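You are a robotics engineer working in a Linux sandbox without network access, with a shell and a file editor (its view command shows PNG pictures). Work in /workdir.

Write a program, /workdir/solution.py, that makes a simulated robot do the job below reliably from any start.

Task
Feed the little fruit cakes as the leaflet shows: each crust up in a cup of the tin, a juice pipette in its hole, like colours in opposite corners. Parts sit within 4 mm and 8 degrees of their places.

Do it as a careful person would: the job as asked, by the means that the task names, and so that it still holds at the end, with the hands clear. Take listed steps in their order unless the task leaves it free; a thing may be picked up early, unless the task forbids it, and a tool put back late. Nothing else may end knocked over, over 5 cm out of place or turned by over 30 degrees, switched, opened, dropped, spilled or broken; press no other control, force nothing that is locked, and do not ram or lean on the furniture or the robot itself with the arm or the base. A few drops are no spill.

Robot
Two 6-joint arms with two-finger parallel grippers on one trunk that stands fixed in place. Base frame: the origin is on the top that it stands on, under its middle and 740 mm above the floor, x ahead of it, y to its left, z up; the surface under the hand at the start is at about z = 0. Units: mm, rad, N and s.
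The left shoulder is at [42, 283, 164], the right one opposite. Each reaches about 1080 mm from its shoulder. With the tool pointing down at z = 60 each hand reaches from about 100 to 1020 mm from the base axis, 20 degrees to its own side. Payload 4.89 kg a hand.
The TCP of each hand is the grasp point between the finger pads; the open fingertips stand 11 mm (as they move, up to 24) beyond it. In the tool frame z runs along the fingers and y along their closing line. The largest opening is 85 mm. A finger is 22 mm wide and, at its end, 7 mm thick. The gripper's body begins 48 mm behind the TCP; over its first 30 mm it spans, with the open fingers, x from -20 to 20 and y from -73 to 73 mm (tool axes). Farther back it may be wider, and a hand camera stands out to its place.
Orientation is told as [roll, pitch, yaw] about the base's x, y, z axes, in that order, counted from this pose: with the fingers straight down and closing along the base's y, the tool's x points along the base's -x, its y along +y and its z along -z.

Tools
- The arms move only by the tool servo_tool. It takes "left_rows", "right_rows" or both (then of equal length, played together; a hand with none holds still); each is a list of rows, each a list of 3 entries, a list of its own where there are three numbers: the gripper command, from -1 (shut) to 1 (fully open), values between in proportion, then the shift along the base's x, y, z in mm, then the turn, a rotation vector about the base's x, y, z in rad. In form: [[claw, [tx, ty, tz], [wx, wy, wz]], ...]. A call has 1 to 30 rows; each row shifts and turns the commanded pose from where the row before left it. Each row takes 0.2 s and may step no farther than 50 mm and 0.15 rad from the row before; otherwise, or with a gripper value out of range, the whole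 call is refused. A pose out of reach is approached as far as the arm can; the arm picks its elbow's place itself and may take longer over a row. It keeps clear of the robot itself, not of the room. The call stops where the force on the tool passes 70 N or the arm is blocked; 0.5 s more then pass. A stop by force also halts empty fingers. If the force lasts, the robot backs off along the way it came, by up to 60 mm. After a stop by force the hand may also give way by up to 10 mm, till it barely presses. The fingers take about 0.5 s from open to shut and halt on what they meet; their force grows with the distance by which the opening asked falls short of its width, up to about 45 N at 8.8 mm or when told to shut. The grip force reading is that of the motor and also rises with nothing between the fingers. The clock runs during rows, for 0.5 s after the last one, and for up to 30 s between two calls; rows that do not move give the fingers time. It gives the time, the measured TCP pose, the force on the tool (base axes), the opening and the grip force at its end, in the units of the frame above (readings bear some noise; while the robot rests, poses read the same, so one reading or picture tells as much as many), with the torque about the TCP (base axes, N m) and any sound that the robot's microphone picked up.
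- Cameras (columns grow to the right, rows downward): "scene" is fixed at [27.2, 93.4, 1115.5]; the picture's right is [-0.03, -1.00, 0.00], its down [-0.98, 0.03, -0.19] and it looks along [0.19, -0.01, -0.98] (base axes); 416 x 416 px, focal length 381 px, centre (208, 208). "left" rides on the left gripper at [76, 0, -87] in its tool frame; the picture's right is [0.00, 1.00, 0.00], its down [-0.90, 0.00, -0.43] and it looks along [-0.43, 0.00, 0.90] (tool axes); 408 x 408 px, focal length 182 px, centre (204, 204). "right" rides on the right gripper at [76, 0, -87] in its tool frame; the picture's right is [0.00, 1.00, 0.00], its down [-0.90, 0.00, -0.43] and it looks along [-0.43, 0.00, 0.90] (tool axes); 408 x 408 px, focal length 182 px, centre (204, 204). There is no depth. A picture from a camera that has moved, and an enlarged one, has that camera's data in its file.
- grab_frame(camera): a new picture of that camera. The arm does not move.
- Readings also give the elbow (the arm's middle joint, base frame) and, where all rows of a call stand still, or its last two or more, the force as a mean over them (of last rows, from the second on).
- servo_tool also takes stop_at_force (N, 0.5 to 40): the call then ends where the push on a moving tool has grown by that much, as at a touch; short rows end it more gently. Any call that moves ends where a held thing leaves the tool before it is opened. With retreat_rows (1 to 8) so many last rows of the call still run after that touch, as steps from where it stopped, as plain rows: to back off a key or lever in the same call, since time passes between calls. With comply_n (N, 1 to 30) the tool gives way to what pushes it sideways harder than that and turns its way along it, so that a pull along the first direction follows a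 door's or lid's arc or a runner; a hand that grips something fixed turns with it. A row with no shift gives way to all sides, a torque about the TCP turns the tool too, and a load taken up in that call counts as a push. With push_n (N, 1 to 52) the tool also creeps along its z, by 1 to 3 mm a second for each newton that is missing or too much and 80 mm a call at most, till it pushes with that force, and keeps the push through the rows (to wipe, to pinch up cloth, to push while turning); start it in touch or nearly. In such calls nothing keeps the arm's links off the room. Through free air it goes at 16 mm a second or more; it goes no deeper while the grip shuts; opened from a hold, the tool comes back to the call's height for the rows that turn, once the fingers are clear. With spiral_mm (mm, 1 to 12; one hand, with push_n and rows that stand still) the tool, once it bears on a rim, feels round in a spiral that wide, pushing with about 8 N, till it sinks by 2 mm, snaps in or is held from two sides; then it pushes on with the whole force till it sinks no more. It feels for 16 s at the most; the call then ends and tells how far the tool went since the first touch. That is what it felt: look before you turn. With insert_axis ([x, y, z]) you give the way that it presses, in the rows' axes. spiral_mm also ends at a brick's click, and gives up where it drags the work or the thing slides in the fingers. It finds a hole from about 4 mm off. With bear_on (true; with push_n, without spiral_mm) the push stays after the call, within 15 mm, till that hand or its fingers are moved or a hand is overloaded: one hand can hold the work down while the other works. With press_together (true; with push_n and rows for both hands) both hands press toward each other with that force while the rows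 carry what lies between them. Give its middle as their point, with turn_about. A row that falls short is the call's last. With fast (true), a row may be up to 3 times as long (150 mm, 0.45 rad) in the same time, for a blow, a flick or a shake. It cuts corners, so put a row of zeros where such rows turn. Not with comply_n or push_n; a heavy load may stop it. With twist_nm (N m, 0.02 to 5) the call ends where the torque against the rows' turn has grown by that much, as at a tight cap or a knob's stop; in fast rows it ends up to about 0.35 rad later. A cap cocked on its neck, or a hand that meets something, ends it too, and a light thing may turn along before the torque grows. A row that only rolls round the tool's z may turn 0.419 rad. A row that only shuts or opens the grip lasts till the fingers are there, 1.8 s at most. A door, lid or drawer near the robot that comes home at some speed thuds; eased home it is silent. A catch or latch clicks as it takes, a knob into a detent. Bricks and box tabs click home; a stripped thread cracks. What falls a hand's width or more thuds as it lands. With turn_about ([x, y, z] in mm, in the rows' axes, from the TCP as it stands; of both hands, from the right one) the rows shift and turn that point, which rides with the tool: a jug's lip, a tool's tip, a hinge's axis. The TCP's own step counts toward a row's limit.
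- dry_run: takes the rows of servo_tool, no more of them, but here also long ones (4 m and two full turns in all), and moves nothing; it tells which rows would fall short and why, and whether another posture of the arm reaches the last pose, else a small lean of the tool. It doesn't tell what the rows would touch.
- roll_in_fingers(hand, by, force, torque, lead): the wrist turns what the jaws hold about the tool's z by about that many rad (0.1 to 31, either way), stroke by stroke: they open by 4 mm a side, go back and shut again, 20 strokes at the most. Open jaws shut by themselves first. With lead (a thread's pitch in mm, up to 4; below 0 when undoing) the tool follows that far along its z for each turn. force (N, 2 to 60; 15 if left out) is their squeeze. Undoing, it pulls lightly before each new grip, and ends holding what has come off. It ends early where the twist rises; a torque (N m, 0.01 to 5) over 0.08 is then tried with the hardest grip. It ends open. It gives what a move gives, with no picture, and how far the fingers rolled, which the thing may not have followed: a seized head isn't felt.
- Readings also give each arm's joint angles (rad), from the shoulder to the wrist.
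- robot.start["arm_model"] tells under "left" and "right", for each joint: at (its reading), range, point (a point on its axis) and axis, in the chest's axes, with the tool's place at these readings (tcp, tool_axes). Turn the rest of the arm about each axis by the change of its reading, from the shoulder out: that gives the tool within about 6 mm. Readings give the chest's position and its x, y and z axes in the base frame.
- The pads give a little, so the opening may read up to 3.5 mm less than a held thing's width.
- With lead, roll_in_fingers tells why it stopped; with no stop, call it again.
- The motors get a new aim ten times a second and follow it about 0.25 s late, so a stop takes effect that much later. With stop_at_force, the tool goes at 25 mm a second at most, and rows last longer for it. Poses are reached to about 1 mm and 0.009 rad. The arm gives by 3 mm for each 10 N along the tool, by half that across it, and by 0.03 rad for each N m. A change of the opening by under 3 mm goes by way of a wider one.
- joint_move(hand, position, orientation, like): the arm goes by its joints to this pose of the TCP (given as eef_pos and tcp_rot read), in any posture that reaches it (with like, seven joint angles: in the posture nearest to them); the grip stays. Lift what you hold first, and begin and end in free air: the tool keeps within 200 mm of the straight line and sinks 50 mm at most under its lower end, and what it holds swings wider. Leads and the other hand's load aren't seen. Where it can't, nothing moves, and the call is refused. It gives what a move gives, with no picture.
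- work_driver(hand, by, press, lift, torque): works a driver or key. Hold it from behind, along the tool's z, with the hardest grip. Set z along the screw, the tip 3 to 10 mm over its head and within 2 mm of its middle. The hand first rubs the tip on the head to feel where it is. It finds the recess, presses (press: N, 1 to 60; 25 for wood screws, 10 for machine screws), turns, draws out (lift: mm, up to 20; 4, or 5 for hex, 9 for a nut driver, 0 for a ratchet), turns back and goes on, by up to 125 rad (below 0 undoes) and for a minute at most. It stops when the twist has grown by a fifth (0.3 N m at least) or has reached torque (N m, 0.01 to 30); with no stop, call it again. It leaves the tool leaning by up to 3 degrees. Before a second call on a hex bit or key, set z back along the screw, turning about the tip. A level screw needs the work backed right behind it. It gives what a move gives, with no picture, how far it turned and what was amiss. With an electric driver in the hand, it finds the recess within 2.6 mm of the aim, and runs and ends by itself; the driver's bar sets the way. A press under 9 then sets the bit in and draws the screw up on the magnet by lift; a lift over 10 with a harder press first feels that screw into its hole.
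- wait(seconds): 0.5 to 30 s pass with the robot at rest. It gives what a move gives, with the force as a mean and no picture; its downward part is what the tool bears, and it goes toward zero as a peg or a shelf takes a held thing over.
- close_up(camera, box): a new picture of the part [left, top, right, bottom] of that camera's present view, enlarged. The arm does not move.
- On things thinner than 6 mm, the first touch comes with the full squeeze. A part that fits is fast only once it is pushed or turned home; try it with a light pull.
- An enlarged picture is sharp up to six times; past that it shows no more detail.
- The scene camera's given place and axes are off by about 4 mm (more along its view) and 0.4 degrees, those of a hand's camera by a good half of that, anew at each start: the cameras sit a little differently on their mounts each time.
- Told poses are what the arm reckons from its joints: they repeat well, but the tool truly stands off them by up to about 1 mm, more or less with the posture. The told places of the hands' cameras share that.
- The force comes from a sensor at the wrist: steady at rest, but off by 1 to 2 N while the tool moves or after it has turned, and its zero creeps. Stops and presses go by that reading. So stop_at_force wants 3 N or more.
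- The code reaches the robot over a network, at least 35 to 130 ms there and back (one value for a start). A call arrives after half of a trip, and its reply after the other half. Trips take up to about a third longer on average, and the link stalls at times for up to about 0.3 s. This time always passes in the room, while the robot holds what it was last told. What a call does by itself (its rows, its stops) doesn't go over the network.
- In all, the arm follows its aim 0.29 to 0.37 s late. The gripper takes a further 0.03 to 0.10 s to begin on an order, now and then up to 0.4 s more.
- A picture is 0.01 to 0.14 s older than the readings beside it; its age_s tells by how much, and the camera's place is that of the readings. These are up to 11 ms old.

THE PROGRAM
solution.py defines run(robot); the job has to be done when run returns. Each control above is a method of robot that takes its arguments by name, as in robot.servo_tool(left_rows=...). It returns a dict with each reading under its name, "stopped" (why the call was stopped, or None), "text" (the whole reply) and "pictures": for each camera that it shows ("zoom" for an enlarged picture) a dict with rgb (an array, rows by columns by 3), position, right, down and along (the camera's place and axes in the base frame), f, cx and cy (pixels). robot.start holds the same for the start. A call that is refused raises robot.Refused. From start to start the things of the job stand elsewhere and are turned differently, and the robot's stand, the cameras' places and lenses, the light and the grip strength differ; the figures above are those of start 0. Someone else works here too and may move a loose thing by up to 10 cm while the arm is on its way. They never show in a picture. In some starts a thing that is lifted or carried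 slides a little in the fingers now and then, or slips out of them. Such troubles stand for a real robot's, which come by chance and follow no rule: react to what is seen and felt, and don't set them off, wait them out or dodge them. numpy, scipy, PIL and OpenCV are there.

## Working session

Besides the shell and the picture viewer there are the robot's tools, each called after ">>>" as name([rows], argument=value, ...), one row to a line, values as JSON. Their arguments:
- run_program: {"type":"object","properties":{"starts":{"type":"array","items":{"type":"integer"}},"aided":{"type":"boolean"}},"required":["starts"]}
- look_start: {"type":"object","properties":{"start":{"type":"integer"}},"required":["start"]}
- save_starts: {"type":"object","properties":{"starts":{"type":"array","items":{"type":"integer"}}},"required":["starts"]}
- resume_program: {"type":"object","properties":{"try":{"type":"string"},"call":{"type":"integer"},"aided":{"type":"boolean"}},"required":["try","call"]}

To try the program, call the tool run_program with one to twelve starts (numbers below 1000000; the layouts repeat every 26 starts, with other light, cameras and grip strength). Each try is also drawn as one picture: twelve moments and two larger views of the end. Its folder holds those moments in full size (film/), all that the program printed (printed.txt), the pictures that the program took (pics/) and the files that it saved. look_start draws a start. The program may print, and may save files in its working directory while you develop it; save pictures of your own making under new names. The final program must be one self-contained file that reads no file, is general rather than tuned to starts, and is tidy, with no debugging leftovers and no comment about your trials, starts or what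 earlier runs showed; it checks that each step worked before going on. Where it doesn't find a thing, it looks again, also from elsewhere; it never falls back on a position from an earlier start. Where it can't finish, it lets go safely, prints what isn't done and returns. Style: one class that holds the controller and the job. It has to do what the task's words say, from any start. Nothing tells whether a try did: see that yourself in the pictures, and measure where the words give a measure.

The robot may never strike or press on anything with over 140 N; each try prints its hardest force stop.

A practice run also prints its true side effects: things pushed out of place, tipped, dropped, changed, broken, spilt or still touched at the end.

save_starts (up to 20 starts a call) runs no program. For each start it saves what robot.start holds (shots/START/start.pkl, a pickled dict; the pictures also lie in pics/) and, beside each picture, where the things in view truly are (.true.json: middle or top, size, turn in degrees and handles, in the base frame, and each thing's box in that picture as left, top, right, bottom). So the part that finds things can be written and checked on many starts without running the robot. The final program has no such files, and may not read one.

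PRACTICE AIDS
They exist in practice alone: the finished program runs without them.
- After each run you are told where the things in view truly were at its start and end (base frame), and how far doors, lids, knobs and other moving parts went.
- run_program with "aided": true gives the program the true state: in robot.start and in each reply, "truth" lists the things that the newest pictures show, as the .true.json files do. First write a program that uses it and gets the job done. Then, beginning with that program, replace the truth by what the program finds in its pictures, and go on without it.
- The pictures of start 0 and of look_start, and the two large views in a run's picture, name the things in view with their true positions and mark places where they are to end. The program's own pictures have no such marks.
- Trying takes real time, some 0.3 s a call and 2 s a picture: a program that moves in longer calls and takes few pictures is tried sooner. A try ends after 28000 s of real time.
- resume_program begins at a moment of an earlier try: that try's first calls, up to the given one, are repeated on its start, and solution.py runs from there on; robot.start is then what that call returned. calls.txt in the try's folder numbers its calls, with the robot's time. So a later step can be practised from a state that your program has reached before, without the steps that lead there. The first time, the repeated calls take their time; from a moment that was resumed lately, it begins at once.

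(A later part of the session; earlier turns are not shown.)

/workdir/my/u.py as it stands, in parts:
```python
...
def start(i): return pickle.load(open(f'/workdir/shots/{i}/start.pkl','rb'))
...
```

>>> run_program(starts=[78024,78025,78026,78027,78028,78029,78030,78031,78032,78033,78034,78035])

```text
start 78024: the program ran to its end; ended at 432 s after 290 calls; force stops 0; side effects: none; picture: runs/043_start78024/film.png
truly, at the start (base frame, mm): four cup tin middle [320.0, 74.0, 14.0], turned -78.0 degrees; little fruit cake middle [266.0, 330.0, 43.0], turned -6.0 degrees; apple juice pipette middle [243.0, -112.0, 37.0], turned -75.0 degrees; little fruit cake middle [416.0, 336.0, 43.0], turned -100.0 degrees; grape juice pipette middle [285.0, -101.0, 37.0], turned -75.0 degrees; little fruit cake middle [155.0, 199.0, 25.0], turned 159.0 degrees; apple juice pipette middle [370.0, -77.0, 37.0], turned -75.0 degrees; little fruit cake middle [315.0, 436.0, 25.0], turned 178.0 degrees; grape juice pipette middle [328.0, -90.0, 37.0], turned -75.0 degrees; cake feeding leaflet middle [606.0, 89.0, 133.0], turned -89.0 degrees; cooling board middle [327.0, 308.0, 9.0], turned -103.0 degrees
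truly, at the end (base frame, mm): four cup tin middle [320.0, 74.0, 14.0], turned -78.0 degrees; little fruit cake middle [269.0, 106.0, 27.0], turned 152.0 degrees; apple juice pipette middle [369.0, 39.0, 55.0], turned -45.0 degrees; little fruit cake middle [352.0, 123.0, 27.0], turned -131.0 degrees; grape juice pipette middle [287.0, 23.0, 55.0], turned -60.0 degrees; little fruit cake middle [369.0, 40.0, 27.0], turned 159.0 degrees; apple juice pipette middle [270.0, 106.0, 55.0], turned -60.0 degrees; little fruit cake middle [287.0, 23.0, 27.0], turned 103.0 degrees; grape juice pipette middle [352.0, 123.0, 55.0], turned -46.0 degrees
Looking again: the cake slipped out of the fingers.
Done: four cakes in the tin, each with its pipette.

start 78025: the program ran to its end; ended at 449 s after 292 calls; force stops 0; side effects: none; picture: runs/043_start78025/film.png
truly, at the start (base frame, mm): four cup tin middle [283.0, 63.0, 14.0], turned -93.0 degrees; little fruit cake middle [216.0, 347.0, 43.0], turned 55.0 degrees; apple juice pipette middle [202.0, -80.0, 37.0], turned -89.0 degrees; little fruit cake middle [113.0, -22.0, 25.0], turned -49.0 degrees; grape juice pipette middle [246.0, -79.0, 37.0], turned -89.0 degrees; little fruit cake middle [107.0, 220.0, 25.0], turned -111.0 degrees; apple juice pipette middle [335.0, -77.0, 37.0], turned -89.0 degrees; little fruit cake middle [357.0, 324.0, 43.0], turned 89.0 degrees; grape juice pipette middle [290.0, -79.0, 37.0], turned -89.0 degrees; cake feeding leaflet middle [512.0, 106.0, 133.0], turned -94.0 degrees; pipette rack middle [269.0, -79.0, 15.0], turned -89.0 degrees; cooling board middle [272.0, 279.0, 9.0], turned -96.0 degrees
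truly, at the end (base frame, mm): four cup tin middle [283.0, 62.0, 14.0], turned -93.0 degrees; little fruit cake middle [238.0, 22.0, 27.0], turned -155.0 degrees; apple juice pipette middle [246.0, 105.0, 55.0], turned -58.0 degrees; little fruit cake middle [323.0, 17.0, 27.0], turned -16.0 degrees; grape juice pipette middle [239.0, 22.0, 55.0], turned -76.0 degrees; little fruit cake middle [245.0, 105.0, 27.0], turned 65.0 degrees; apple juice pipette middle [323.0, 17.0, 55.0], turned -90.0 degrees; little fruit cake middle [327.0, 101.0, 27.0], turned 75.0 degrees; grape juice pipette middle [327.0, 101.0, 55.0], turned -72.0 degrees
Looking again: the cake slipped out of the fingers.
Done: four cakes in the tin, each with its pipette.

start 78026: the program ran to its end; ended at 460 s after 294 calls; force stops 0; side effects: none; picture: runs/043_start78026/film.png
truly, at the start (base frame, mm): four cup tin middle [325.0, 124.0, 14.0], turned -83.0 degrees; little fruit cake middle [192.0, 538.0, 26.0], turned -180.0 degrees; apple juice pipette middle [184.0, -33.0, 37.0], turned -94.0 degrees; little fruit cake middle [175.0, 154.0, 25.0], turned -127.0 degrees; grape juice pipette middle [228.0, -36.0, 37.0], turned -94.0 degrees; little fruit cake middle [413.0, 306.0, 26.0], turned -109.0 degrees; apple juice pipette middle [316.0, -40.0, 37.0], turned -94.0 degrees; little fruit cake middle [299.0, 484.0, 33.0], turned 117.0 degrees; grape juice pipette middle [271.0, -39.0, 37.0], turned -94.0 degrees; cake feeding leaflet middle [597.0, 172.0, 133.0], turned -88.0 degrees; cooling board middle [265.0, 372.0, 9.0], turned -94.0 degrees
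truly, at the end (base frame, mm): four cup tin middle [325.0, 124.0, 14.0], turned -83.0 degrees; little fruit cake middle [278.0, 160.0, 27.0], turned -47.0 degrees; apple juice pipette middle [374.0, 87.0, 55.0], turned -63.0 degrees; little fruit cake middle [373.0, 87.0, 27.0], turned -113.0 degrees; grape juice pipette middle [289.0, 77.0, 55.0], turned -79.0 degrees; little fruit cake middle [288.0, 76.0, 27.0], turned -61.0 degrees; apple juice pipette middle [278.0, 161.0, 55.0], turned -79.0 degrees; little fruit cake middle [362.0, 170.0, 27.0], turned 28.0 degrees; grape juice pipette middle [363.0, 170.0, 55.0], turned -64.0 degrees
Done: four cakes in the tin, each with its pipette.

start 78027: the program ran to its end; ended at 450 s after 274 calls; force stops 0; side effects: none; picture: runs/043_start78027/film.png
truly, at the start (base frame, mm): four cup tin middle [306.0, -21.0, 14.0], turned -88.0 degrees; little fruit cake middle [290.0, 239.0, 43.0], turned -36.0 degrees; apple juice pipette middle [224.0, -181.0, 37.0], turned -86.0 degrees; little fruit cake middle [106.0, -96.0, 25.0], turned 78.0 degrees; grape juice pipette middle [268.0, -178.0, 37.0], turned -86.0 degrees; little fruit cake middle [123.0, 147.0, 25.0], turned 9.0 degrees; apple juice pipette middle [356.0, -170.0, 37.0], turned -86.0 degrees; little fruit cake middle [447.0, 298.0, 26.0], turned -83.0 degrees; grape juice pipette middle [311.0, -175.0, 37.0], turned -86.0 degrees; cake feeding leaflet middle [556.0, -69.0, 133.0], turned -86.0 degrees; pipette rack middle [290.0, -176.0, 15.0], turned -86.0 degrees; cooling board middle [299.0, 216.0, 9.0], turned -83.0 degrees
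truly, at the end (base frame, mm): four cup tin middle [306.0, -21.0, 14.0], turned -88.0 degrees; little fruit cake middle [345.0, 22.0, 27.0], turned -51.0 degrees; apple juice pipette middle [261.0, 20.0, 55.0], turned -71.0 degrees; little fruit cake middle [351.0, -62.0, 27.0], turned 107.0 degrees; grape juice pipette middle [264.0, -65.0, 55.0], turned -71.0 degrees; little fruit cake middle [265.0, -65.0, 27.0], turned 69.0 degrees; apple juice pipette middle [350.0, -62.0, 55.0], turned -71.0 degrees; little fruit cake middle [262.0, 21.0, 27.0], turned -60.0 degrees; grape juice pipette middle [345.0, 23.0, 55.0], turned -61.0 degrees
Done: four cakes in the tin, each with its pipette.

start 78028: the program ran to its end; ended at 514 s after 348 calls; force stops 0; side effects: none; picture: runs/043_start78028/film.png
truly, at the start (base frame, mm): four cup tin middle [242.0, 28.0, 14.0], turned -79.0 degrees; little fruit cake middle [363.0, 285.0, 43.0], turned 150.0 degrees; apple juice pipette middle [203.0, -172.0, 37.0], turned -78.0 degrees; little fruit cake middle [407.0, 110.0, 25.0], turned -102.0 degrees; grape juice pipette middle [246.0, -163.0, 37.0], turned -78.0 degrees; little fruit cake middle [181.0, 283.0, 25.0], turned 125.0 degrees; apple juice pipette middle [332.0, -142.0, 37.0], turned -78.0 degrees; little fruit cake middle [272.0, 375.0, 25.0], turned -120.0 degrees; grape juice pipette middle [289.0, -153.0, 37.0], turned -78.0 degrees; cake feeding leaflet middle [601.0, 38.0, 133.0], turned -86.0 degrees
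truly, at the end (base frame, mm): four cup tin middle [242.0, 28.0, 14.0], turned -79.0 degrees; little fruit cake middle [275.0, 77.0, 27.0], turned 115.0 degrees; apple juice pipette middle [193.0, 60.0, 55.0], turned -48.0 degrees; little fruit cake middle [293.0, -6.0, 27.0], turned -120.0 degrees; grape juice pipette middle [210.0, -21.0, 55.0], turned -49.0 degrees; little fruit cake middle [210.0, -22.0, 27.0], turned -25.0 degrees; apple juice pipette middle [293.0, -6.0, 55.0], turned -83.0 degrees; little fruit cake middle [193.0, 61.0, 27.0], turned -175.0 degrees; grape juice pipette middle [275.0, 77.0, 55.0], turned -47.0 degrees
Looking again: the cake has moved.
Looking again: the cake slipped out of the fingers.
Done: four cakes in the tin, each with its pipette.

start 78029: the program ran to its end; ended at 543 s after 339 calls; force stops 0; side effects: none; picture: runs/043_start78029/film.png
truly, at the start (base frame, mm): four cup tin middle [286.0, 25.0, 14.0], turned -92.0 degrees; little fruit cake middle [131.0, 205.0, 43.0], turned -6.0 degrees; little fruit cake middle [267.0, 315.0, 25.0], turned 88.0 degrees; cake feeding leaflet middle [530.0, 123.0, 133.0], turned -101.0 degrees
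truly, at the end (base frame, mm): four cup tin middle [287.0, 25.0, 14.0], turned -92.0 degrees; little fruit cake middle [330.0, 66.0, 27.0], turned -120.0 degrees; apple juice pipette middle [327.0, -18.0, 55.0], turned -72.0 degrees; little fruit cake middle [246.0, 68.0, 27.0], turned 3.0 degrees; grape juice pipette middle [242.0, -16.0, 55.0], turned -55.0 degrees; little fruit cake middle [243.0, -16.0, 27.0], turned 19.0 degrees; apple juice pipette middle [246.0, 69.0, 55.0], turned -54.0 degrees; little fruit cake middle [327.0, -18.0, 27.0], turned 42.0 degrees; grape juice pipette middle [329.0, 65.0, 55.0], turned -29.0 degrees
Looking again: the cake slipped out of the fingers.
Done: four cakes in the tin, each with its pipette.

start 78030: the program ran to its end; ended at 443 s after 288 calls; force stops 0; side effects: none; picture: runs/043_start78030/film.png
truly, at the start (base frame, mm): four cup tin middle [288.0, 64.0, 14.0], turned -94.0 degrees; little fruit cake middle [232.0, 387.0, 25.0], turned -113.0 degrees; apple juice pipette middle [226.0, -84.0, 37.0], turned -102.0 degrees; little fruit cake middle [253.0, 299.0, 43.0], turned 40.0 degrees; grape juice pipette middle [269.0, -93.0, 37.0], turned -102.0 degrees; little fruit cake middle [150.0, 150.0, 25.0], turned 172.0 degrees; apple juice pipette middle [356.0, -110.0, 37.0], turned -102.0 degrees; little fruit cake middle [345.0, 417.0, 25.0], turned 78.0 degrees; grape juice pipette middle [312.0, -102.0, 37.0], turned -102.0 degrees; cake feeding leaflet middle [543.0, 119.0, 133.0], turned -95.0 degrees; cooling board middle [316.0, 266.0, 9.0], turned -91.0 degrees; pipette rack middle [292.0, -97.0, 15.0], turned -102.0 degrees
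truly, at the end (base frame, mm): four cup tin middle [288.0, 64.0, 14.0], turned -94.0 degrees; little fruit cake middle [243.0, 24.0, 27.0], turned 6.0 degrees; apple juice pipette middle [249.0, 108.0, 55.0], turned -87.0 degrees; little fruit cake middle [333.0, 103.0, 27.0], turned 10.0 degrees; grape juice pipette middle [243.0, 23.0, 55.0], turned -87.0 degrees; little fruit cake middle [328.0, 18.0, 27.0], turned 172.0 degrees; apple juice pipette middle [328.0, 18.0, 55.0], turned -87.0 degrees; little fruit cake middle [249.0, 108.0, 27.0], turned 16.0 degrees; grape juice pipette middle [332.0, 104.0, 55.0], turned -87.0 degrees
Looking again: the cake has moved.
Done: four cakes in the tin, each with its pipette.

start 78031: the program ran to its end; ended at 381 s after 246 calls; force stops 0; side effects: none; picture: runs/043_start78031/film.png
truly, at the start (base frame, mm): four cup tin middle [312.0, 8.0, 14.0], turned -88.0 degrees; little fruit cake middle [174.0, 281.0, 43.0], turned 100.0 degrees; little fruit cake middle [272.0, 202.0, 43.0], turned 64.0 degrees; little fruit cake middle [281.0, 333.0, 33.0], turned -52.0 degrees; little fruit cake middle [158.0, 42.0, 25.0], turned 97.0 degrees; cake feeding leaflet middle [564.0, 54.0, 133.0], turned -90.0 degrees
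truly, at the end (base frame, mm): four cup tin middle [312.0, 8.0, 14.0], turned -88.0 degrees; little fruit cake middle [272.0, -36.0, 27.0], turned -64.0 degrees; apple juice pipette middle [356.0, -31.0, 55.0], turned -67.0 degrees; little fruit cake middle [352.0, 52.0, 27.0], turned 48.0 degrees; grape juice pipette middle [271.0, -36.0, 55.0], turned -112.0 degrees; little fruit cake middle [268.0, 49.0, 27.0], turned 128.0 degrees; apple juice pipette middle [269.0, 49.0, 55.0], turned -82.0 degrees; little fruit cake middle [356.0, -32.0, 27.0], turned 112.0 degrees; grape juice pipette middle [352.0, 53.0, 55.0], turned -66.0 degrees
Done: four cakes in the tin, each with its pipette.

start 78032: the program ran to its end; ended at 388 s after 252 calls; force stops 0; side effects: none; picture: runs/043_start78032/film.png
truly, at the start (base frame, mm): four cup tin middle [354.0, -24.0, 14.0], turned -87.0 degrees; little fruit cake middle [335.0, 129.0, 26.0], turned 95.0 degrees; apple juice pipette middle [269.0, -189.0, 37.0], turned -76.0 degrees; little fruit cake middle [178.0, 1.0, 25.0], turned -73.0 degrees; grape juice pipette middle [312.0, -178.0, 37.0], turned -76.0 degrees; little fruit cake middle [166.0, -119.0, 25.0], turned 70.0 degrees; apple juice pipette middle [398.0, -156.0, 37.0], turned -76.0 degrees; little fruit cake middle [273.0, 272.0, 43.0], turned -144.0 degrees; grape juice pipette middle [355.0, -168.0, 37.0], turned -76.0 degrees; cake feeding leaflet middle [585.0, 79.0, 133.0], turned -96.0 degrees; pipette rack middle [334.0, -172.0, 15.0], turned -76.0 degrees; cooling board middle [195.0, 200.0, 9.0], turned -96.0 degrees
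truly, at the end (base frame, mm): four cup tin middle [354.0, -24.0, 14.0], turned -87.0 degrees; little fruit cake middle [311.0, 16.0, 27.0], turned -13.0 degrees; apple juice pipette middle [399.0, -64.0, 55.0], turned -73.0 degrees; little fruit cake middle [394.0, 19.0, 27.0], turned -58.0 degrees; grape juice pipette middle [313.0, -68.0, 55.0], turned -77.0 degrees; little fruit cake middle [399.0, -64.0, 27.0], turned 100.0 degrees; apple juice pipette middle [311.0, 16.0, 55.0], turned -76.0 degrees; little fruit cake middle [314.0, -68.0, 27.0], turned 171.0 degrees; grape juice pipette middle [395.0, 19.0, 55.0], turned -62.0 degrees
Done: four cakes in the tin, each with its pipette.

start 78033: the program ran to its end; ended at 478 s after 302 calls; force stops 0; side effects: none; picture: runs/043_start78033/film.png
truly, at the start (base frame, mm): four cup tin middle [336.0, 32.0, 14.0], turned -97.0 degrees; little fruit cake middle [194.0, 239.0, 25.0], turned 51.0 degrees; apple juice pipette middle [208.0, -181.0, 37.0], turned -74.0 degrees; little fruit cake middle [177.0, 21.0, 25.0], turned 69.0 degrees; grape juice pipette middle [251.0, -169.0, 37.0], turned -74.0 degrees; little fruit cake middle [407.0, 281.0, 43.0], turned -31.0 degrees; apple juice pipette middle [335.0, -143.0, 37.0], turned -74.0 degrees; little fruit cake middle [217.0, 363.0, 25.0], turned -4.0 degrees; grape juice pipette middle [293.0, -157.0, 37.0], turned -74.0 degrees; cake feeding leaflet middle [601.0, -23.0, 133.0], turned -83.0 degrees; cooling board middle [322.0, 247.0, 9.0], turned -96.0 degrees
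truly, at the end (base frame, mm): four cup tin middle [336.0, 32.0, 14.0], turned -97.0 degrees; little fruit cake middle [290.0, -5.0, 27.0], turned 141.0 degrees; apple juice pipette middle [374.0, -15.0, 55.0], turned -40.0 degrees; little fruit cake middle [374.0, -15.0, 27.0], turned 96.0 degrees; grape juice pipette middle [291.0, -5.0, 55.0], turned -60.0 degrees; little fruit cake middle [384.0, 69.0, 27.0], turned -61.0 degrees; apple juice pipette middle [299.0, 78.0, 55.0], turned -59.0 degrees; little fruit cake middle [299.0, 79.0, 27.0], turned 146.0 degrees; grape juice pipette middle [383.0, 68.0, 55.0], turned -59.0 degrees
Looking again: the cake slipped out of the fingers.
Done: four cakes in the tin, each with its pipette.

start 78034: the program ran to its end; ended at 588 s after 372 calls; force stops 0; side effects: none; picture: runs/043_start78034/film.png
truly, at the start (base frame, mm): four cup tin middle [268.0, 34.0, 14.0], turned -95.0 degrees; little fruit cake middle [464.0, 288.0, 26.0], turned -85.0 degrees; little fruit cake middle [320.0, 190.0, 43.0], turned -34.0 degrees; little fruit cake middle [279.0, 292.0, 43.0], turned 29.0 degrees; little fruit cake middle [178.0, 257.0, 25.0], turned 21.0 degrees; cake feeding leaflet middle [580.0, 58.0, 133.0], turned -95.0 degrees; cooling board middle [315.0, 235.0, 9.0], turned -90.0 degrees; pipette rack middle [277.0, -140.0, 15.0], turned -105.0 degrees
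truly, at the end (base frame, mm): four cup tin middle [268.0, 34.0, 14.0], turned -95.0 degrees; little fruit cake middle [230.0, 80.0, 27.0], turned -23.0 degrees; apple juice pipette middle [230.0, 80.0, 55.0], turned -90.0 degrees; little fruit cake middle [306.0, -12.0, 27.0], turned -70.0 degrees; grape juice pipette middle [313.0, 73.0, 55.0], turned -90.0 degrees; little fruit cake middle [313.0, 73.0, 27.0], turned -1.0 degrees; apple juice pipette middle [306.0, -12.0, 55.0], turned -105.0 degrees; little fruit cake middle [222.0, -5.0, 27.0], turned 65.0 degrees; grape juice pipette middle [222.0, -5.0, 55.0], turned -105.0 degrees
Looking again: the cake slipped out of the fingers.
Looking again: the cake has moved.
Looking again: the cake slipped out of the fingers.
Done: four cakes in the tin, each with its pipette.

start 78035: the program ran to its end; ended at 385 s after 249 calls; force stops 0; side effects: none; picture: runs/043_start78035/film.png
truly, at the start (base frame, mm): four cup tin middle [349.0, 74.0, 14.0], turned -101.0 degrees; little fruit cake middle [176.0, 86.0, 25.0], turned -15.0 degrees; apple juice pipette middle [227.0, -83.0, 37.0], turned -114.0 degrees; little fruit cake middle [206.0, 435.0, 25.0], turned 132.0 degrees; grape juice pipette middle [268.0, -101.0, 37.0], turned -114.0 degrees; little fruit cake middle [366.0, 250.0, 33.0], turned -104.0 degrees; apple juice pipette middle [349.0, -136.0, 37.0], turned -114.0 degrees; little fruit cake middle [215.0, 302.0, 43.0], turned 94.0 degrees; grape juice pipette middle [308.0, -119.0, 37.0], turned -114.0 degrees; cake feeding leaflet middle [587.0, 78.0, 133.0], turned -87.0 degrees
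truly, at the end (base frame, mm): four cup tin middle [349.0, 74.0, 14.0], turned -101.0 degrees; little fruit cake middle [382.0, 23.0, 27.0], turned 0.0 degrees; apple juice pipette middle [317.0, 122.0, 55.0], turned -97.0 degrees; little fruit cake middle [316.0, 122.0, 27.0], turned -171.0 degrees; grape juice pipette middle [300.0, 40.0, 55.0], turned -99.0 degrees; little fruit cake middle [400.0, 106.0, 27.0], turned -113.0 degrees; apple juice pipette middle [382.0, 22.0, 55.0], turned -100.0 degrees; little fruit cake middle [300.0, 40.0, 27.0], turned -176.0 degrees; grape juice pipette middle [400.0, 105.0, 55.0], turned -71.0 degrees
Done: four cakes in the tin, each with its pipette.
```

>>> run_program(starts=[78036,78037,78038,78039,78040,78041,78042,78043,78044,78045,78046,78047])

```text
start 78036: the program ran to its end; ended at 505 s after 327 calls; force stops 0; side effects: none; picture: runs/044_start78036/film.png
truly, at the start (base frame, mm): four cup tin middle [312.0, 86.0, 14.0], turned -87.0 degrees; little fruit cake middle [334.0, 495.0, 25.0], turned -137.0 degrees; apple juice pipette middle [232.0, -101.0, 37.0], turned -96.0 degrees; little fruit cake middle [165.0, 206.0, 25.0], turned -127.0 degrees; grape juice pipette middle [275.0, -106.0, 37.0], turned -96.0 degrees; little fruit cake middle [313.0, 248.0, 43.0], turned 179.0 degrees; apple juice pipette middle [363.0, -113.0, 37.0], turned -96.0 degrees; little fruit cake middle [436.0, 446.0, 26.0], turned -24.0 degrees; grape juice pipette middle [319.0, -110.0, 37.0], turned -96.0 degrees; cake feeding leaflet middle [581.0, 23.0, 133.0], turned -100.0 degrees; cooling board middle [336.0, 323.0, 9.0], turned -96.0 degrees; pipette rack middle [298.0, -108.0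, 15.0], turned -96.0 degrees
truly, at the end (base frame, mm): four cup tin middle [312.0, 86.0, 14.0], turned -87.0 degrees; little fruit cake middle [268.0, 125.0, 27.0], turned -101.0 degrees; apple juice pipette middle [269.0, 125.0, 55.0], turned -64.0 degrees; little fruit cake middle [353.0, 130.0, 27.0], turned -128.0 degrees; grape juice pipette middle [273.0, 42.0, 55.0], turned -81.0 degrees; little fruit cake middle [356.0, 45.0, 27.0], turned 133.0 degrees; apple juice pipette middle [357.0, 45.0, 55.0], turned -81.0 degrees; little fruit cake middle [273.0, 42.0, 27.0], turned -180.0 degrees; grape juice pipette middle [353.0, 129.0, 55.0], turned -65.0 degrees
Looking again: the cake has moved.
Done: four cakes in the tin, each with its pipette.

start 78037: the program ran to its end; ended at 518 s after 330 calls; force stops 0; side effects: none; picture: runs/044_start78037/film.png
truly, at the start (base frame, mm): four cup tin middle [279.0, 79.0, 14.0], turned 8.0 degrees; little fruit cake middle [107.0, 188.0, 25.0], turned -70.0 degrees; little fruit cake middle [251.0, 258.0, 43.0], turned -19.0 degrees; little fruit cake middle [187.0, 372.0, 25.0], turned 151.0 degrees; apple juice pipette middle [378.0, -109.0, 37.0], turned -89.0 degrees; little fruit cake middle [374.0, 479.0, 25.0], turned -97.0 degrees; cake feeding leaflet middle [539.0, 109.0, 133.0], turned -96.0 degrees; cooling board middle [297.0, 295.0, 9.0], turned -96.0 degrees; pipette rack middle [313.0, -111.0, 15.0], turned -89.0 degrees
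truly, at the end (base frame, mm): four cup tin middle [279.0, 79.0, 14.0], turned 8.0 degrees; little fruit cake middle [327.0, 43.0, 27.0], turned -128.0 degrees; apple juice pipette middle [230.0, 114.0, 55.0], turned -74.0 degrees; little fruit cake middle [315.0, 127.0, 27.0], turned -34.0 degrees; grape juice pipette middle [244.0, 32.0, 55.0], turned -88.0 degrees; little fruit cake middle [244.0, 32.0, 27.0], turned -149.0 degrees; apple juice pipette middle [326.0, 43.0, 55.0], turned -74.0 degrees; little fruit cake middle [231.0, 114.0, 27.0], turned 56.0 degrees; grape juice pipette middle [316.0, 127.0, 55.0], turned -59.0 degrees
Looking again: the cake slipped out of the fingers.
Done: four cakes in the tin, each with its pipette.

start 78038: the program ran to its end; ended at 482 s after 290 calls; force stops 0; side effects: none; picture: runs/044_start78038/film.png
truly, at the start (base frame, mm): four cup tin middle [322.0, 171.0, 14.0], turned 168.0 degrees; little fruit cake middle [381.0, 379.0, 43.0], turned -97.0 degrees; apple juice pipette middle [283.0, -14.0, 37.0], turned -77.0 degrees; little fruit cake middle [169.0, 374.0, 25.0], turned -86.0 degrees; grape juice pipette middle [326.0, -4.0, 37.0], turned -77.0 degrees; little fruit cake middle [290.0, 352.0, 43.0], turned 28.0 degrees; apple juice pipette middle [412.0, 17.0, 37.0], turned -77.0 degrees; little fruit cake middle [451.0, 508.0, 26.0], turned 114.0 degrees; grape juice pipette middle [369.0, 6.0, 37.0], turned -77.0 degrees; cake feeding leaflet middle [575.0, 272.0, 133.0], turned -96.0 degrees; cooling board middle [305.0, 398.0, 9.0], turned -85.0 degrees; pipette rack middle [348.0, 1.0, 15.0], turned -77.0 degrees
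truly, at the end (base frame, mm): four cup tin middle [322.0, 171.0, 14.0], turned 168.0 degrees; little fruit cake middle [372.0, 205.0, 27.0], turned -128.0 degrees; apple juice pipette middle [289.0, 221.0, 55.0], turned -47.0 degrees; little fruit cake middle [272.0, 140.0, 27.0], turned -57.0 degrees; grape juice pipette middle [271.0, 140.0, 55.0], turned -64.0 degrees; little fruit cake middle [356.0, 122.0, 27.0], turned -17.0 degrees; apple juice pipette middle [356.0, 122.0, 55.0], turned -63.0 degrees; little fruit cake middle [289.0, 221.0, 27.0], turned -85.0 degrees; grape juice pipette middle [372.0, 205.0, 55.0], turned -46.0 degrees
Done: four cakes in the tin, each with its pipette.

start 78039: the program ran to its end; ended at 373 s after 248 calls; force stops 0; side effects: none; picture: runs/044_start78039/film.png
truly, at the start (base frame, mm): four cup tin middle [153.0, 93.0, 14.0], turned -87.0 degrees; little fruit cake middle [346.0, 155.0, 25.0], turned 77.0 degrees; apple juice pipette middle [247.0, -101.0, 37.0], turned -78.0 degrees; little fruit cake middle [287.0, 261.0, 43.0], turned 82.0 degrees; grape juice pipette middle [291.0, -91.0, 37.0], turned -78.0 degrees; little fruit cake middle [290.0, 387.0, 43.0], turned 28.0 degrees; apple juice pipette middle [376.0, -71.0, 37.0], turned -78.0 degrees; little fruit cake middle [385.0, 24.0, 25.0], turned -47.0 degrees; grape juice pipette middle [333.0, -82.0, 37.0], turned -78.0 degrees; cake feeding leaflet middle [583.0, 58.0, 133.0], turned -102.0 degrees; pipette rack middle [313.0, -86.0, 15.0], turned -78.0 degrees
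truly, at the end (base frame, mm): four cup tin middle [153.0, 93.0, 14.0], turned -87.0 degrees; little fruit cake middle [192.0, 136.0, 27.0], turned 61.0 degrees; apple juice pipette middle [108.0, 133.0, 55.0], turned -78.0 degrees; little fruit cake middle [114.0, 48.0, 27.0], turned 8.0 degrees; grape juice pipette middle [191.0, 137.0, 55.0], turned -63.0 degrees; little fruit cake middle [109.0, 132.0, 27.0], turned -62.0 degrees; apple juice pipette middle [198.0, 52.0, 55.0], turned -77.0 degrees; little fruit cake middle [198.0, 53.0, 27.0], turned -63.0 degrees; grape juice pipette middle [113.0, 48.0, 55.0], turned -93.0 degrees
Done: four cakes in the tin, each with its pipette.

start 78040: the program ran to its end; ended at 411 s after 268 calls; force stops 0; side effects: none; picture: runs/044_start78040/film.png
truly, at the start (base frame, mm): four cup tin middle [354.0, 133.0, 14.0], turned -171.0 degrees; little fruit cake middle [222.0, 480.0, 26.0], turned 39.0 degrees; apple juice pipette middle [284.0, -61.0, 37.0], turned -78.0 degrees; grape juice pipette middle [327.0, -52.0, 37.0], turned -78.0 degrees; little fruit cake middle [204.0, 114.0, 25.0], turned 86.0 degrees; apple juice pipette middle [413.0, -32.0, 37.0], turned -78.0 degrees; little fruit cake middle [210.0, 191.0, 25.0], turned -88.0 degrees; grape juice pipette middle [370.0, -42.0, 37.0], turned -78.0 degrees; cake feeding leaflet middle [606.0, 96.0, 133.0], turned -89.0 degrees; pipette rack middle [349.0, -46.0, 15.0], turned -78.0 degrees; cooling board middle [356.0, 350.0, 9.0], turned -90.0 degrees
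truly, at the end (base frame, mm): four cup tin middle [354.0, 133.0, 14.0], turned -171.0 degrees; little fruit cake middle [305.0, 167.0, 27.0], turned 61.0 degrees; apple juice pipette middle [401.0, 98.0, 55.0], turned -48.0 degrees; little fruit cake middle [319.0, 84.0, 27.0], turned 139.0 degrees; grape juice pipette middle [319.0, 85.0, 55.0], turned -62.0 degrees; little fruit cake middle [401.0, 98.0, 27.0], turned 101.0 degrees; apple juice pipette middle [305.0, 168.0, 55.0], turned -64.0 degrees; little fruit cake middle [389.0, 181.0, 27.0], turned -74.0 degrees; grape juice pipette middle [389.0, 181.0, 55.0], turned -49.0 degrees
Done: four cakes in the tin, each with its pipette.

start 78041: the program ran to its end; ended at 394 s after 249 calls; force stops 0; side effects: none; picture: runs/044_start78041/film.png
truly, at the start (base frame, mm): four cup tin middle [286.0, 27.0, 14.0], turned -87.0 degrees; little fruit cake middle [309.0, 364.0, 25.0], turned -80.0 degrees; little fruit cake middle [110.0, 94.0, 25.0], turned 107.0 degrees; little fruit cake middle [117.0, 1.0, 25.0], turned -113.0 degrees; apple juice pipette middle [271.0, -200.0, 37.0], turned -126.0 degrees; little fruit cake middle [374.0, 374.0, 26.0], turned -68.0 degrees; grape juice pipette middle [234.0, -175.0, 37.0], turned -126.0 degrees; cake feeding leaflet middle [519.0, -13.0, 133.0], turned -89.0 degrees; pipette rack middle [218.0, -162.0, 15.0], turned -126.0 degrees; cooling board middle [253.0, 225.0, 9.0], turned -90.0 degrees
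truly, at the end (base frame, mm): four cup tin middle [286.0, 27.0, 14.0], turned -87.0 degrees; little fruit cake middle [245.0, -17.0, 27.0], turned 175.0 degrees; apple juice pipette middle [243.0, 65.0, 55.0], turned -96.0 degrees; little fruit cake middle [325.0, 71.0, 27.0], turned 92.0 degrees; grape juice pipette middle [246.0, -17.0, 55.0], turned -155.0 degrees; little fruit cake middle [330.0, -13.0, 27.0], turned -84.0 degrees; apple juice pipette middle [330.0, -13.0, 55.0], turned -111.0 degrees; little fruit cake middle [242.0, 65.0, 27.0], turned 121.0 degrees; grape juice pipette middle [326.0, 70.0, 55.0], turned -171.0 degrees
Done: four cakes in the tin, each with its pipette.

start 78042: the program ran to its end; ended at 484 s after 330 calls; force stops 0; side effects: none; picture: runs/044_start78042/film.png
truly, at the start (base frame, mm): four cup tin middle [244.0, 71.0, 14.0], turned 81.0 degrees; little fruit cake middle [421.0, 209.0, 43.0], turned -175.0 degrees; apple juice pipette middle [284.0, -77.0, 37.0], turned -114.0 degrees; little fruit cake middle [178.0, 211.0, 25.0], turned 178.0 degrees; grape juice pipette middle [325.0, -95.0, 37.0], turned -114.0 degrees; little fruit cake middle [306.0, 224.0, 43.0], turned -73.0 degrees; apple juice pipette middle [406.0, -131.0, 37.0], turned -114.0 degrees; little fruit cake middle [393.0, 116.0, 25.0], turned -60.0 degrees; grape juice pipette middle [365.0, -113.0, 37.0], turned -114.0 degrees; cake feeding leaflet middle [593.0, 156.0, 133.0], turned -97.0 degrees; pipette rack middle [346.0, -104.0, 15.0], turned -114.0 degrees
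truly, at the end (base frame, mm): four cup tin middle [244.0, 71.0, 14.0], turned 81.0 degrees; little fruit cake middle [196.0, 35.0, 27.0], turned 140.0 degrees; apple juice pipette middle [210.0, 120.0, 55.0], turned -100.0 degrees; little fruit cake middle [211.0, 120.0, 27.0], turned 178.0 degrees; grape juice pipette middle [293.0, 105.0, 55.0], turned -100.0 degrees; little fruit cake middle [293.0, 105.0, 27.0], turned -105.0 degrees; apple juice pipette middle [280.0, 20.0, 55.0], turned -115.0 degrees; little fruit cake middle [280.0, 21.0, 27.0], turned -75.0 degrees; grape juice pipette middle [196.0, 35.0, 55.0], turned -114.0 degrees
Looking again: the cake slipped out of the fingers.
Looking again: the cake has moved.
Done: four cakes in the tin, each with its pipette.

start 78043: the program ran to its end; ended at 440 s after 289 calls; force stops 0; side effects: none; picture: runs/044_start78043/film.png
truly, at the start (base frame, mm): four cup tin middle [326.0, 71.0, 14.0], turned 94.0 degrees; little fruit cake middle [251.0, 347.0, 43.0], turned 106.0 degrees; apple juice pipette middle [205.0, -127.0, 37.0], turned -75.0 degrees; little fruit cake middle [243.0, 214.0, 33.0], turned 89.0 degrees; grape juice pipette middle [248.0, -115.0, 37.0], turned -75.0 degrees; little fruit cake middle [389.0, 276.0, 43.0], turned 81.0 degrees; apple juice pipette middle [332.0, -90.0, 37.0], turned -75.0 degrees; little fruit cake middle [366.0, 436.0, 25.0], turned 20.0 degrees; grape juice pipette middle [290.0, -103.0, 37.0], turned -75.0 degrees; cake feeding leaflet middle [594.0, 131.0, 133.0], turned -88.0 degrees; cooling board middle [337.0, 304.0, 9.0], turned -73.0 degrees; pipette rack middle [269.0, -109.0, 15.0], turned -75.0 degrees
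truly, at the end (base frame, mm): four cup tin middle [326.0, 71.0, 14.0], turned 94.0 degrees; little fruit cake middle [370.0, 31.0, 27.0], turned 61.0 degrees; apple juice pipette middle [370.0, 31.0, 55.0], turned -20.0 degrees; little fruit cake middle [281.0, 109.0, 27.0], turned -88.0 degrees; grape juice pipette middle [286.0, 26.0, 55.0], turned -59.0 degrees; little fruit cake middle [365.0, 115.0, 27.0], turned 45.0 degrees; apple juice pipette middle [282.0, 109.0, 55.0], turned -60.0 degrees; little fruit cake middle [286.0, 25.0, 27.0], turned -58.0 degrees; grape juice pipette middle [365.0, 115.0, 55.0], turned -45.0 degrees
Looking again: the cake slipped out of the fingers.
Done: four cakes in the tin, each with its pipette.

start 78044: the program ran to its end; ended at 427 s after 282 calls; force stops 0; side effects: none; picture: runs/044_start78044/film.png
truly, at the start (base frame, mm): four cup tin middle [187.0, 76.0, 14.0], turned -79.0 degrees; little fruit cake middle [438.0, 347.0, 26.0], turned 96.0 degrees; apple juice pipette middle [224.0, -123.0, 37.0], turned -71.0 degrees; little fruit cake middle [368.0, 155.0, 25.0], turned 91.0 degrees; grape juice pipette middle [265.0, -109.0, 37.0], turned -71.0 degrees; little fruit cake middle [228.0, 412.0, 25.0], turned 32.0 degrees; apple juice pipette middle [349.0, -79.0, 37.0], turned -71.0 degrees; little fruit cake middle [172.0, 321.0, 25.0], turned 135.0 degrees; grape juice pipette middle [307.0, -95.0, 37.0], turned -71.0 degrees; cake feeding leaflet middle [568.0, 238.0, 133.0], turned -87.0 degrees; cooling board middle [315.0, 285.0, 9.0], turned -90.0 degrees; pipette rack middle [287.0, -101.0, 15.0], turned -71.0 degrees
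truly, at the end (base frame, mm): four cup tin middle [187.0, 76.0, 14.0], turned -79.0 degrees; little fruit cake middle [137.0, 109.0, 27.0], turned 23.0 degrees; apple juice pipette middle [137.0, 109.0, 55.0], turned -55.0 degrees; little fruit cake middle [237.0, 42.0, 27.0], turned 61.0 degrees; grape juice pipette middle [154.0, 26.0, 55.0], turned -75.0 degrees; little fruit cake middle [153.0, 26.0, 27.0], turned 98.0 degrees; apple juice pipette middle [238.0, 43.0, 55.0], turned -71.0 degrees; little fruit cake middle [220.0, 124.0, 27.0], turned 135.0 degrees; grape juice pipette middle [220.0, 124.0, 55.0], turned -56.0 degrees
Done: four cakes in the tin, each with its pipette.

start 78045: the program ran to its end; ended at 416 s after 258 calls; force stops 0; side effects: none; picture: runs/044_start78045/film.png
truly, at the start (base frame, mm): four cup tin middle [265.0, 25.0, 14.0], turned -90.0 degrees; little fruit cake middle [145.0, 212.0, 25.0], turned -57.0 degrees; little fruit cake middle [107.0, 61.0, 25.0], turned -24.0 degrees; little fruit cake middle [347.0, 361.0, 25.0], turned -170.0 degrees; apple juice pipette middle [273.0, -120.0, 37.0], turned -62.0 degrees; little fruit cake middle [268.0, 164.0, 43.0], turned -128.0 degrees; cake feeding leaflet middle [500.0, 172.0, 133.0], turned -89.0 degrees; pipette rack middle [216.0, -152.0, 15.0], turned -62.0 degrees; cooling board middle [265.0, 235.0, 9.0], turned -90.0 degrees
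truly, at the end (base frame, mm): four cup tin middle [265.0, 25.0, 14.0], turned -90.0 degrees; little fruit cake middle [223.0, -18.0, 27.0], turned 4.0 degrees; apple juice pipette middle [308.0, -17.0, 55.0], turned -62.0 degrees; little fruit cake middle [308.0, -17.0, 27.0], turned -9.0 degrees; grape juice pipette middle [223.0, -18.0, 55.0], turned -47.0 degrees; little fruit cake middle [223.0, 67.0, 27.0], turned 131.0 degrees; apple juice pipette middle [223.0, 68.0, 55.0], turned -47.0 degrees; little fruit cake middle [307.0, 68.0, 27.0], turned -143.0 degrees; grape juice pipette middle [306.0, 67.0, 55.0], turned -47.0 degrees
Done: four cakes in the tin, each with its pipette.

start 78046: the program ran to its end; ended at 434 s after 273 calls; force stops 0; side effects: none; picture: runs/044_start78046/film.png
truly, at the start (base frame, mm): four cup tin middle [315.0, 75.0, 14.0], turned -90.0 degrees; little fruit cake middle [357.0, 421.0, 25.0], turned -59.0 degrees; apple juice pipette middle [297.0, -87.0, 37.0], turned -105.0 degrees; little fruit cake middle [366.0, 231.0, 43.0], turned 60.0 degrees; grape juice pipette middle [340.0, -98.0, 37.0], turned -105.0 degrees; little fruit cake middle [150.0, 174.0, 25.0], turned -7.0 degrees; apple juice pipette middle [426.0, -119.0, 37.0], turned -105.0 degrees; little fruit cake middle [443.0, 278.0, 26.0], turned -103.0 degrees; grape juice pipette middle [383.0, -109.0, 37.0], turned -105.0 degrees; cake feeding leaflet middle [609.0, 45.0, 133.0], turned -89.0 degrees; pipette rack middle [362.0, -104.0, 15.0], turned -105.0 degrees; cooling board middle [299.0, 272.0, 9.0], turned -86.0 degrees
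truly, at the end (base frame, mm): four cup tin middle [315.0, 75.0, 14.0], turned -90.0 degrees; little fruit cake middle [273.0, 33.0, 27.0], turned -149.0 degrees; apple juice pipette middle [273.0, 118.0, 55.0], turned -90.0 degrees; little fruit cake middle [357.0, 117.0, 27.0], turned 45.0 degrees; grape juice pipette middle [357.0, 117.0, 55.0], turned -90.0 degrees; little fruit cake middle [358.0, 32.0, 27.0], turned -6.0 degrees; apple juice pipette middle [357.0, 32.0, 55.0], turned -90.0 degrees; little fruit cake middle [273.0, 118.0, 27.0], turned 54.0 degrees; grape juice pipette middle [273.0, 33.0, 55.0], turned -104.0 degrees
Done: four cakes in the tin, each with its pipette.

start 78047: the program ran to its end; ended at 388 s after 247 calls; force stops 0; side effects: none; picture: runs/044_start78047/film.png
truly, at the start (base frame, mm): four cup tin middle [300.0, 119.0, 14.0], turned -91.0 degrees; little fruit cake middle [251.0, 396.0, 43.0], turned 35.0 degrees; little fruit cake middle [334.0, 349.0, 43.0], turned -110.0 degrees; grape juice pipette middle [290.0, -39.0, 37.0], turned -116.0 degrees; little fruit cake middle [115.0, 101.0, 25.0], turned 151.0 degrees; apple juice pipette middle [369.0, -77.0, 37.0], turned -116.0 degrees; little fruit cake middle [133.0, 262.0, 25.0], turned -58.0 degrees; grape juice pipette middle [329.0, -58.0, 37.0], turned -116.0 degrees; cake feeding leaflet middle [526.0, 133.0, 133.0], turned -86.0 degrees; pipette rack middle [310.0, -48.0, 15.0], turned -116.0 degrees; cooling board middle [279.0, 323.0, 9.0], turned -94.0 degrees
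truly, at the end (base frame, mm): four cup tin middle [300.0, 119.0, 14.0], turned -91.0 degrees; little fruit cake middle [257.0, 161.0, 27.0], turned -100.0 degrees; apple juice pipette middle [256.0, 160.0, 55.0], turned -87.0 degrees; little fruit cake middle [342.0, 161.0, 27.0], turned -140.0 degrees; grape juice pipette middle [343.0, 162.0, 55.0], turned -86.0 degrees; little fruit cake middle [343.0, 77.0, 27.0], turned 166.0 degrees; apple juice pipette middle [343.0, 78.0, 55.0], turned -103.0 degrees; little fruit cake middle [257.0, 78.0, 27.0], turned -133.0 degrees; grape juice pipette middle [258.0, 78.0, 55.0], turned -117.0 degrees
Done: four cakes in the tin, each with its pipette.
```

>>> run_program(starts=[78048,78049])

```text
start 78048: the program ran to its end; ended at 443 s after 281 calls; force stops 0; side effects: none; picture: runs/045_start78048/film.png
truly, at the start (base frame, mm): four cup tin middle [270.0, 165.0, 14.0], turned -85.0 degrees; little fruit cake middle [187.0, 581.0, 26.0], turned -135.0 degrees; little fruit cake middle [121.0, 215.0, 25.0], turned -98.0 degrees; apple juice pipette middle [317.0, -17.0, 37.0], turned -101.0 degrees; grape juice pipette middle [273.0, -9.0, 37.0], turned -101.0 degrees; cake feeding leaflet middle [546.0, 205.0, 133.0], turned -88.0 degrees
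truly, at the end (base frame, mm): four cup tin middle [270.0, 165.0, 14.0], turned -85.0 degrees; little fruit cake middle [224.0, 202.0, 27.0], turned -40.0 degrees; apple juice pipette middle [224.0, 202.0, 55.0], turned -70.0 degrees; little fruit cake middle [307.0, 210.0, 27.0], turned 127.0 degrees; grape juice pipette middle [232.0, 118.0, 55.0], turned -86.0 degrees; little fruit cake middle [315.0, 126.0, 27.0], turned -143.0 degrees; apple juice pipette middle [316.0, 126.0, 55.0], turned -87.0 degrees; little fruit cake middle [231.0, 118.0, 27.0], turned -21.0 degrees; grape juice pipette middle [308.0, 209.0, 55.0], turned -71.0 degrees
Done: four cakes in the tin, each with its pipette.

start 78049: the program ran to its end; ended at 750 s after 483 calls; force stops 0; side effects: none; picture: runs/045_start78049/film.png
truly, at the start (base frame, mm): four cup tin middle [310.0, 62.0, 14.0], turned -92.0 degrees; little fruit cake middle [171.0, 228.0, 25.0], turned 146.0 degrees; apple juice pipette middle [276.0, -98.0, 37.0], turned -104.0 degrees; little fruit cake middle [378.0, 231.0, 43.0], turned 23.0 degrees; grape juice pipette middle [318.0, -109.0, 37.0], turned -104.0 degrees; little fruit cake middle [270.0, 456.0, 26.0], turned 22.0 degrees; apple juice pipette middle [404.0, -129.0, 37.0], turned -104.0 degrees; little fruit cake middle [373.0, 395.0, 25.0], turned 101.0 degrees; grape juice pipette middle [361.0, -119.0, 37.0], turned -104.0 degrees; cake feeding leaflet middle [576.0, 20.0, 133.0], turned -94.0 degrees; cooling board middle [331.0, 279.0, 9.0], turned -98.0 degrees; pipette rack middle [340.0, -114.0, 15.0], turned -104.0 degrees
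truly, at the end (base frame, mm): four cup tin middle [310.0, 62.0, 14.0], turned -92.0 degrees; little fruit cake middle [351.0, 18.0, 27.0], turned 71.0 degrees; apple juice pipette middle [270.0, 106.0, 55.0], turned -90.0 degrees; little fruit cake middle [265.0, 21.0, 27.0], turned -26.0 degrees; grape juice pipette middle [353.0, 102.0, 55.0], turned -100.0 degrees; little fruit cake middle [269.0, 105.0, 27.0], turned 164.0 degrees; apple juice pipette middle [350.0, 18.0, 55.0], turned -136.0 degrees; little fruit cake middle [353.0, 102.0, 27.0], turned 41.0 degrees; grape juice pipette middle [266.0, 21.0, 55.0], turned -106.0 degrees
Looking again: the cake has moved.
Looking again: the hand fell short of its aim.
Looking again: the hand fell short of its aim.
Looking again: the cake slipped out of the fingers.
Looking again: the cake slipped out of the fingers.
Looking again: the apple pipette has moved.
Done: four cakes in the tin, each with its pipette.
```

```bash
cd /workdir; cp solution.py my/final_v3.py; ls runs/045_start78049 ; cat runs/045_start78049/calls.txt | sed -n 70,330p | grep -v "close_up\|grab_frame" | awk '{printf "%s:%s%s ", $1,$2,($4=="dry_run"?"D":"")}'; echo; ls runs/045_start78049/pics/*.png | xargs -n1 basename | sed 's/.png//;s/_zoom/z/;s/_left/L/;s/_right/R/' | tr '\n' ' '
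```

```text
calls.txt
film
film.png
pics
printed.txt
solution.py
70:112.1 72:115.1 74:119.0 75:119.2D 77:121.3 79:124.9 80:126.5 81:129.4 82:132.8 83:133.0D 85:135.3 87:137.1 89:138.9 90:143.2 91:144.8 92:147.6 93:149.0 95:152.2 96:152.3D 98:154.2 100:156.2 101:157.8 102:160.7 106:165.1 110:169.8 114:173.6 118:176.7 122:180.5 126:184.0 130:191.6 132:195.2 134:202.6 135:202.7D 137:204.9 139:208.4 140:210.1 141:212.9 142:216.9 143:217.0D 145:219.4 146:221.0 148:222.8 149:224.4 151:226.2 152:227.8 153:232.2 154:233.8 155:236.6 156:238.0 158:240.9 159:241.0D 161:243.0 163:246.6 164:248.8 165:251.4 166:254.7 167:254.8D 169:257.1 171:258.9 173:263.4 174:265.1 175:267.9 176:269.3 178:277.1 179:277.2D 181:279.4 183:282.9 184:284.6 185:287.4 186:291.4 187:291.6D 188:293.8 189:295.8 190:297.4 191:300.4 195:304.9 199:309.3 203:313.1 207:316.2 211:320.0 215:323.4 219:335.8 220:336.0D 221:338.2 222:340.2 223:341.8 224:344.9 228:349.3 232:353.8 236:357.6 240:359.7 241:361.3 242:365.5 246:369.9 250:374.4 254:378.2 258:381.3 262:385.1 266:388.5 270:398.1 272:402.1 274:410.0 276:413.4 278:417.5 280:421.7 282:428.8 283:432.9 285:435.5 287:439.2 289:443.1 291:446.3 293:452.3 294:452.4D 296:454.6 298:458.2 299:460.0 300:462.2 301:463.9 302:465.5 303:469.9 304:472.6 308:477.0 312:481.4 316:485.3 320:488.3 324:492.2 328:495.6 
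000L 000R 000_scene 007L 008z 009z 011L 012z 013z 016L 017z 018z 020L 021z 022z 025L 026z 027z 029L 030z 031z 034L 035z 036z 039L 041L 044L 046L 049L 052z 054z 057z 059z 062z 064z 067z 069z 072z 074z 077z 079z 082z 084z 087z 089z 093z 095z 102L 105z 107z 114z 118z 120z 125L 126z 127z 129L 130z 131z 134L 135z 136z 138L 139z 140z 142L 143z 144z 147L 148z 149z 151L 152z 153z 156z 158z 162z 164z 171L 174z 177z 185z 188z 190z 197L 199z 201z 207z 210z 213z 224L 225z 226z 228L 229z 230z 233L 234z 235z 237L 238z 239z 241L 242z 243z 245L 246z 247z 249L 250z 251z 259L 260z 261z 263L 264z 265z 268L 269z 270z 272L 273z 274z 278L 279z 280z 282L 283z 284z 287L 288z 289z 291L 292z 293z 295L 296z 297z 299L 300z 301z 303L 304z 305z 308z 310z 312z 314z 316z 319z 322R 324R 326R 328R 331R 334z 336z 345L 346z 347z 349L 350z 351z 353L 354z 355z 357L 358z 359z 361L 362z 363z 365L 366z 367z 370L 371z 372z 374z 376z 381z 383z 389R 391z 393z 399z 402z 406L 407z 408z 410L 411z 412z 414L 415z 416z 418L 419z 420z 423L 424z 425z 427L 428z 429z 431L 432z 433z 435z 437z 441z 443z 449z 451z 453z 458z 461z 463z 470z 472z 475z 482z 485z 487z 494z 496z 498z 504z 507z 509z 516z 518z 521z 526z 528z 530z 
```

View /workdir/runs/045_start78049/film.png

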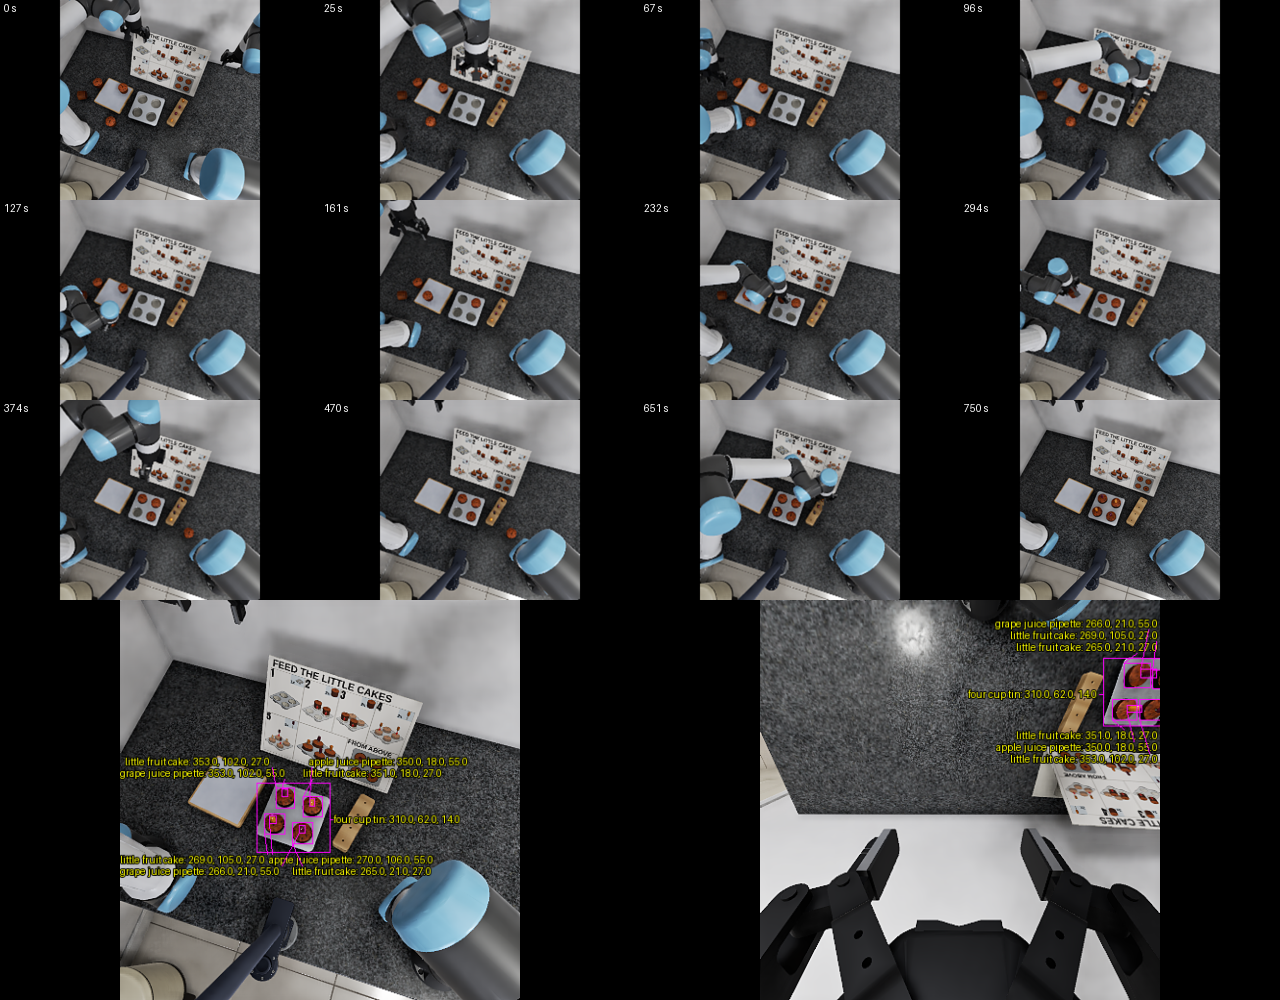

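```bash
cd /workdir; cat > solution.py <<'E'
def run(robot):
    print(robot.start["text"][:900]); print(robot.start.get("stopped"))
E
```

```text
(no output)
```

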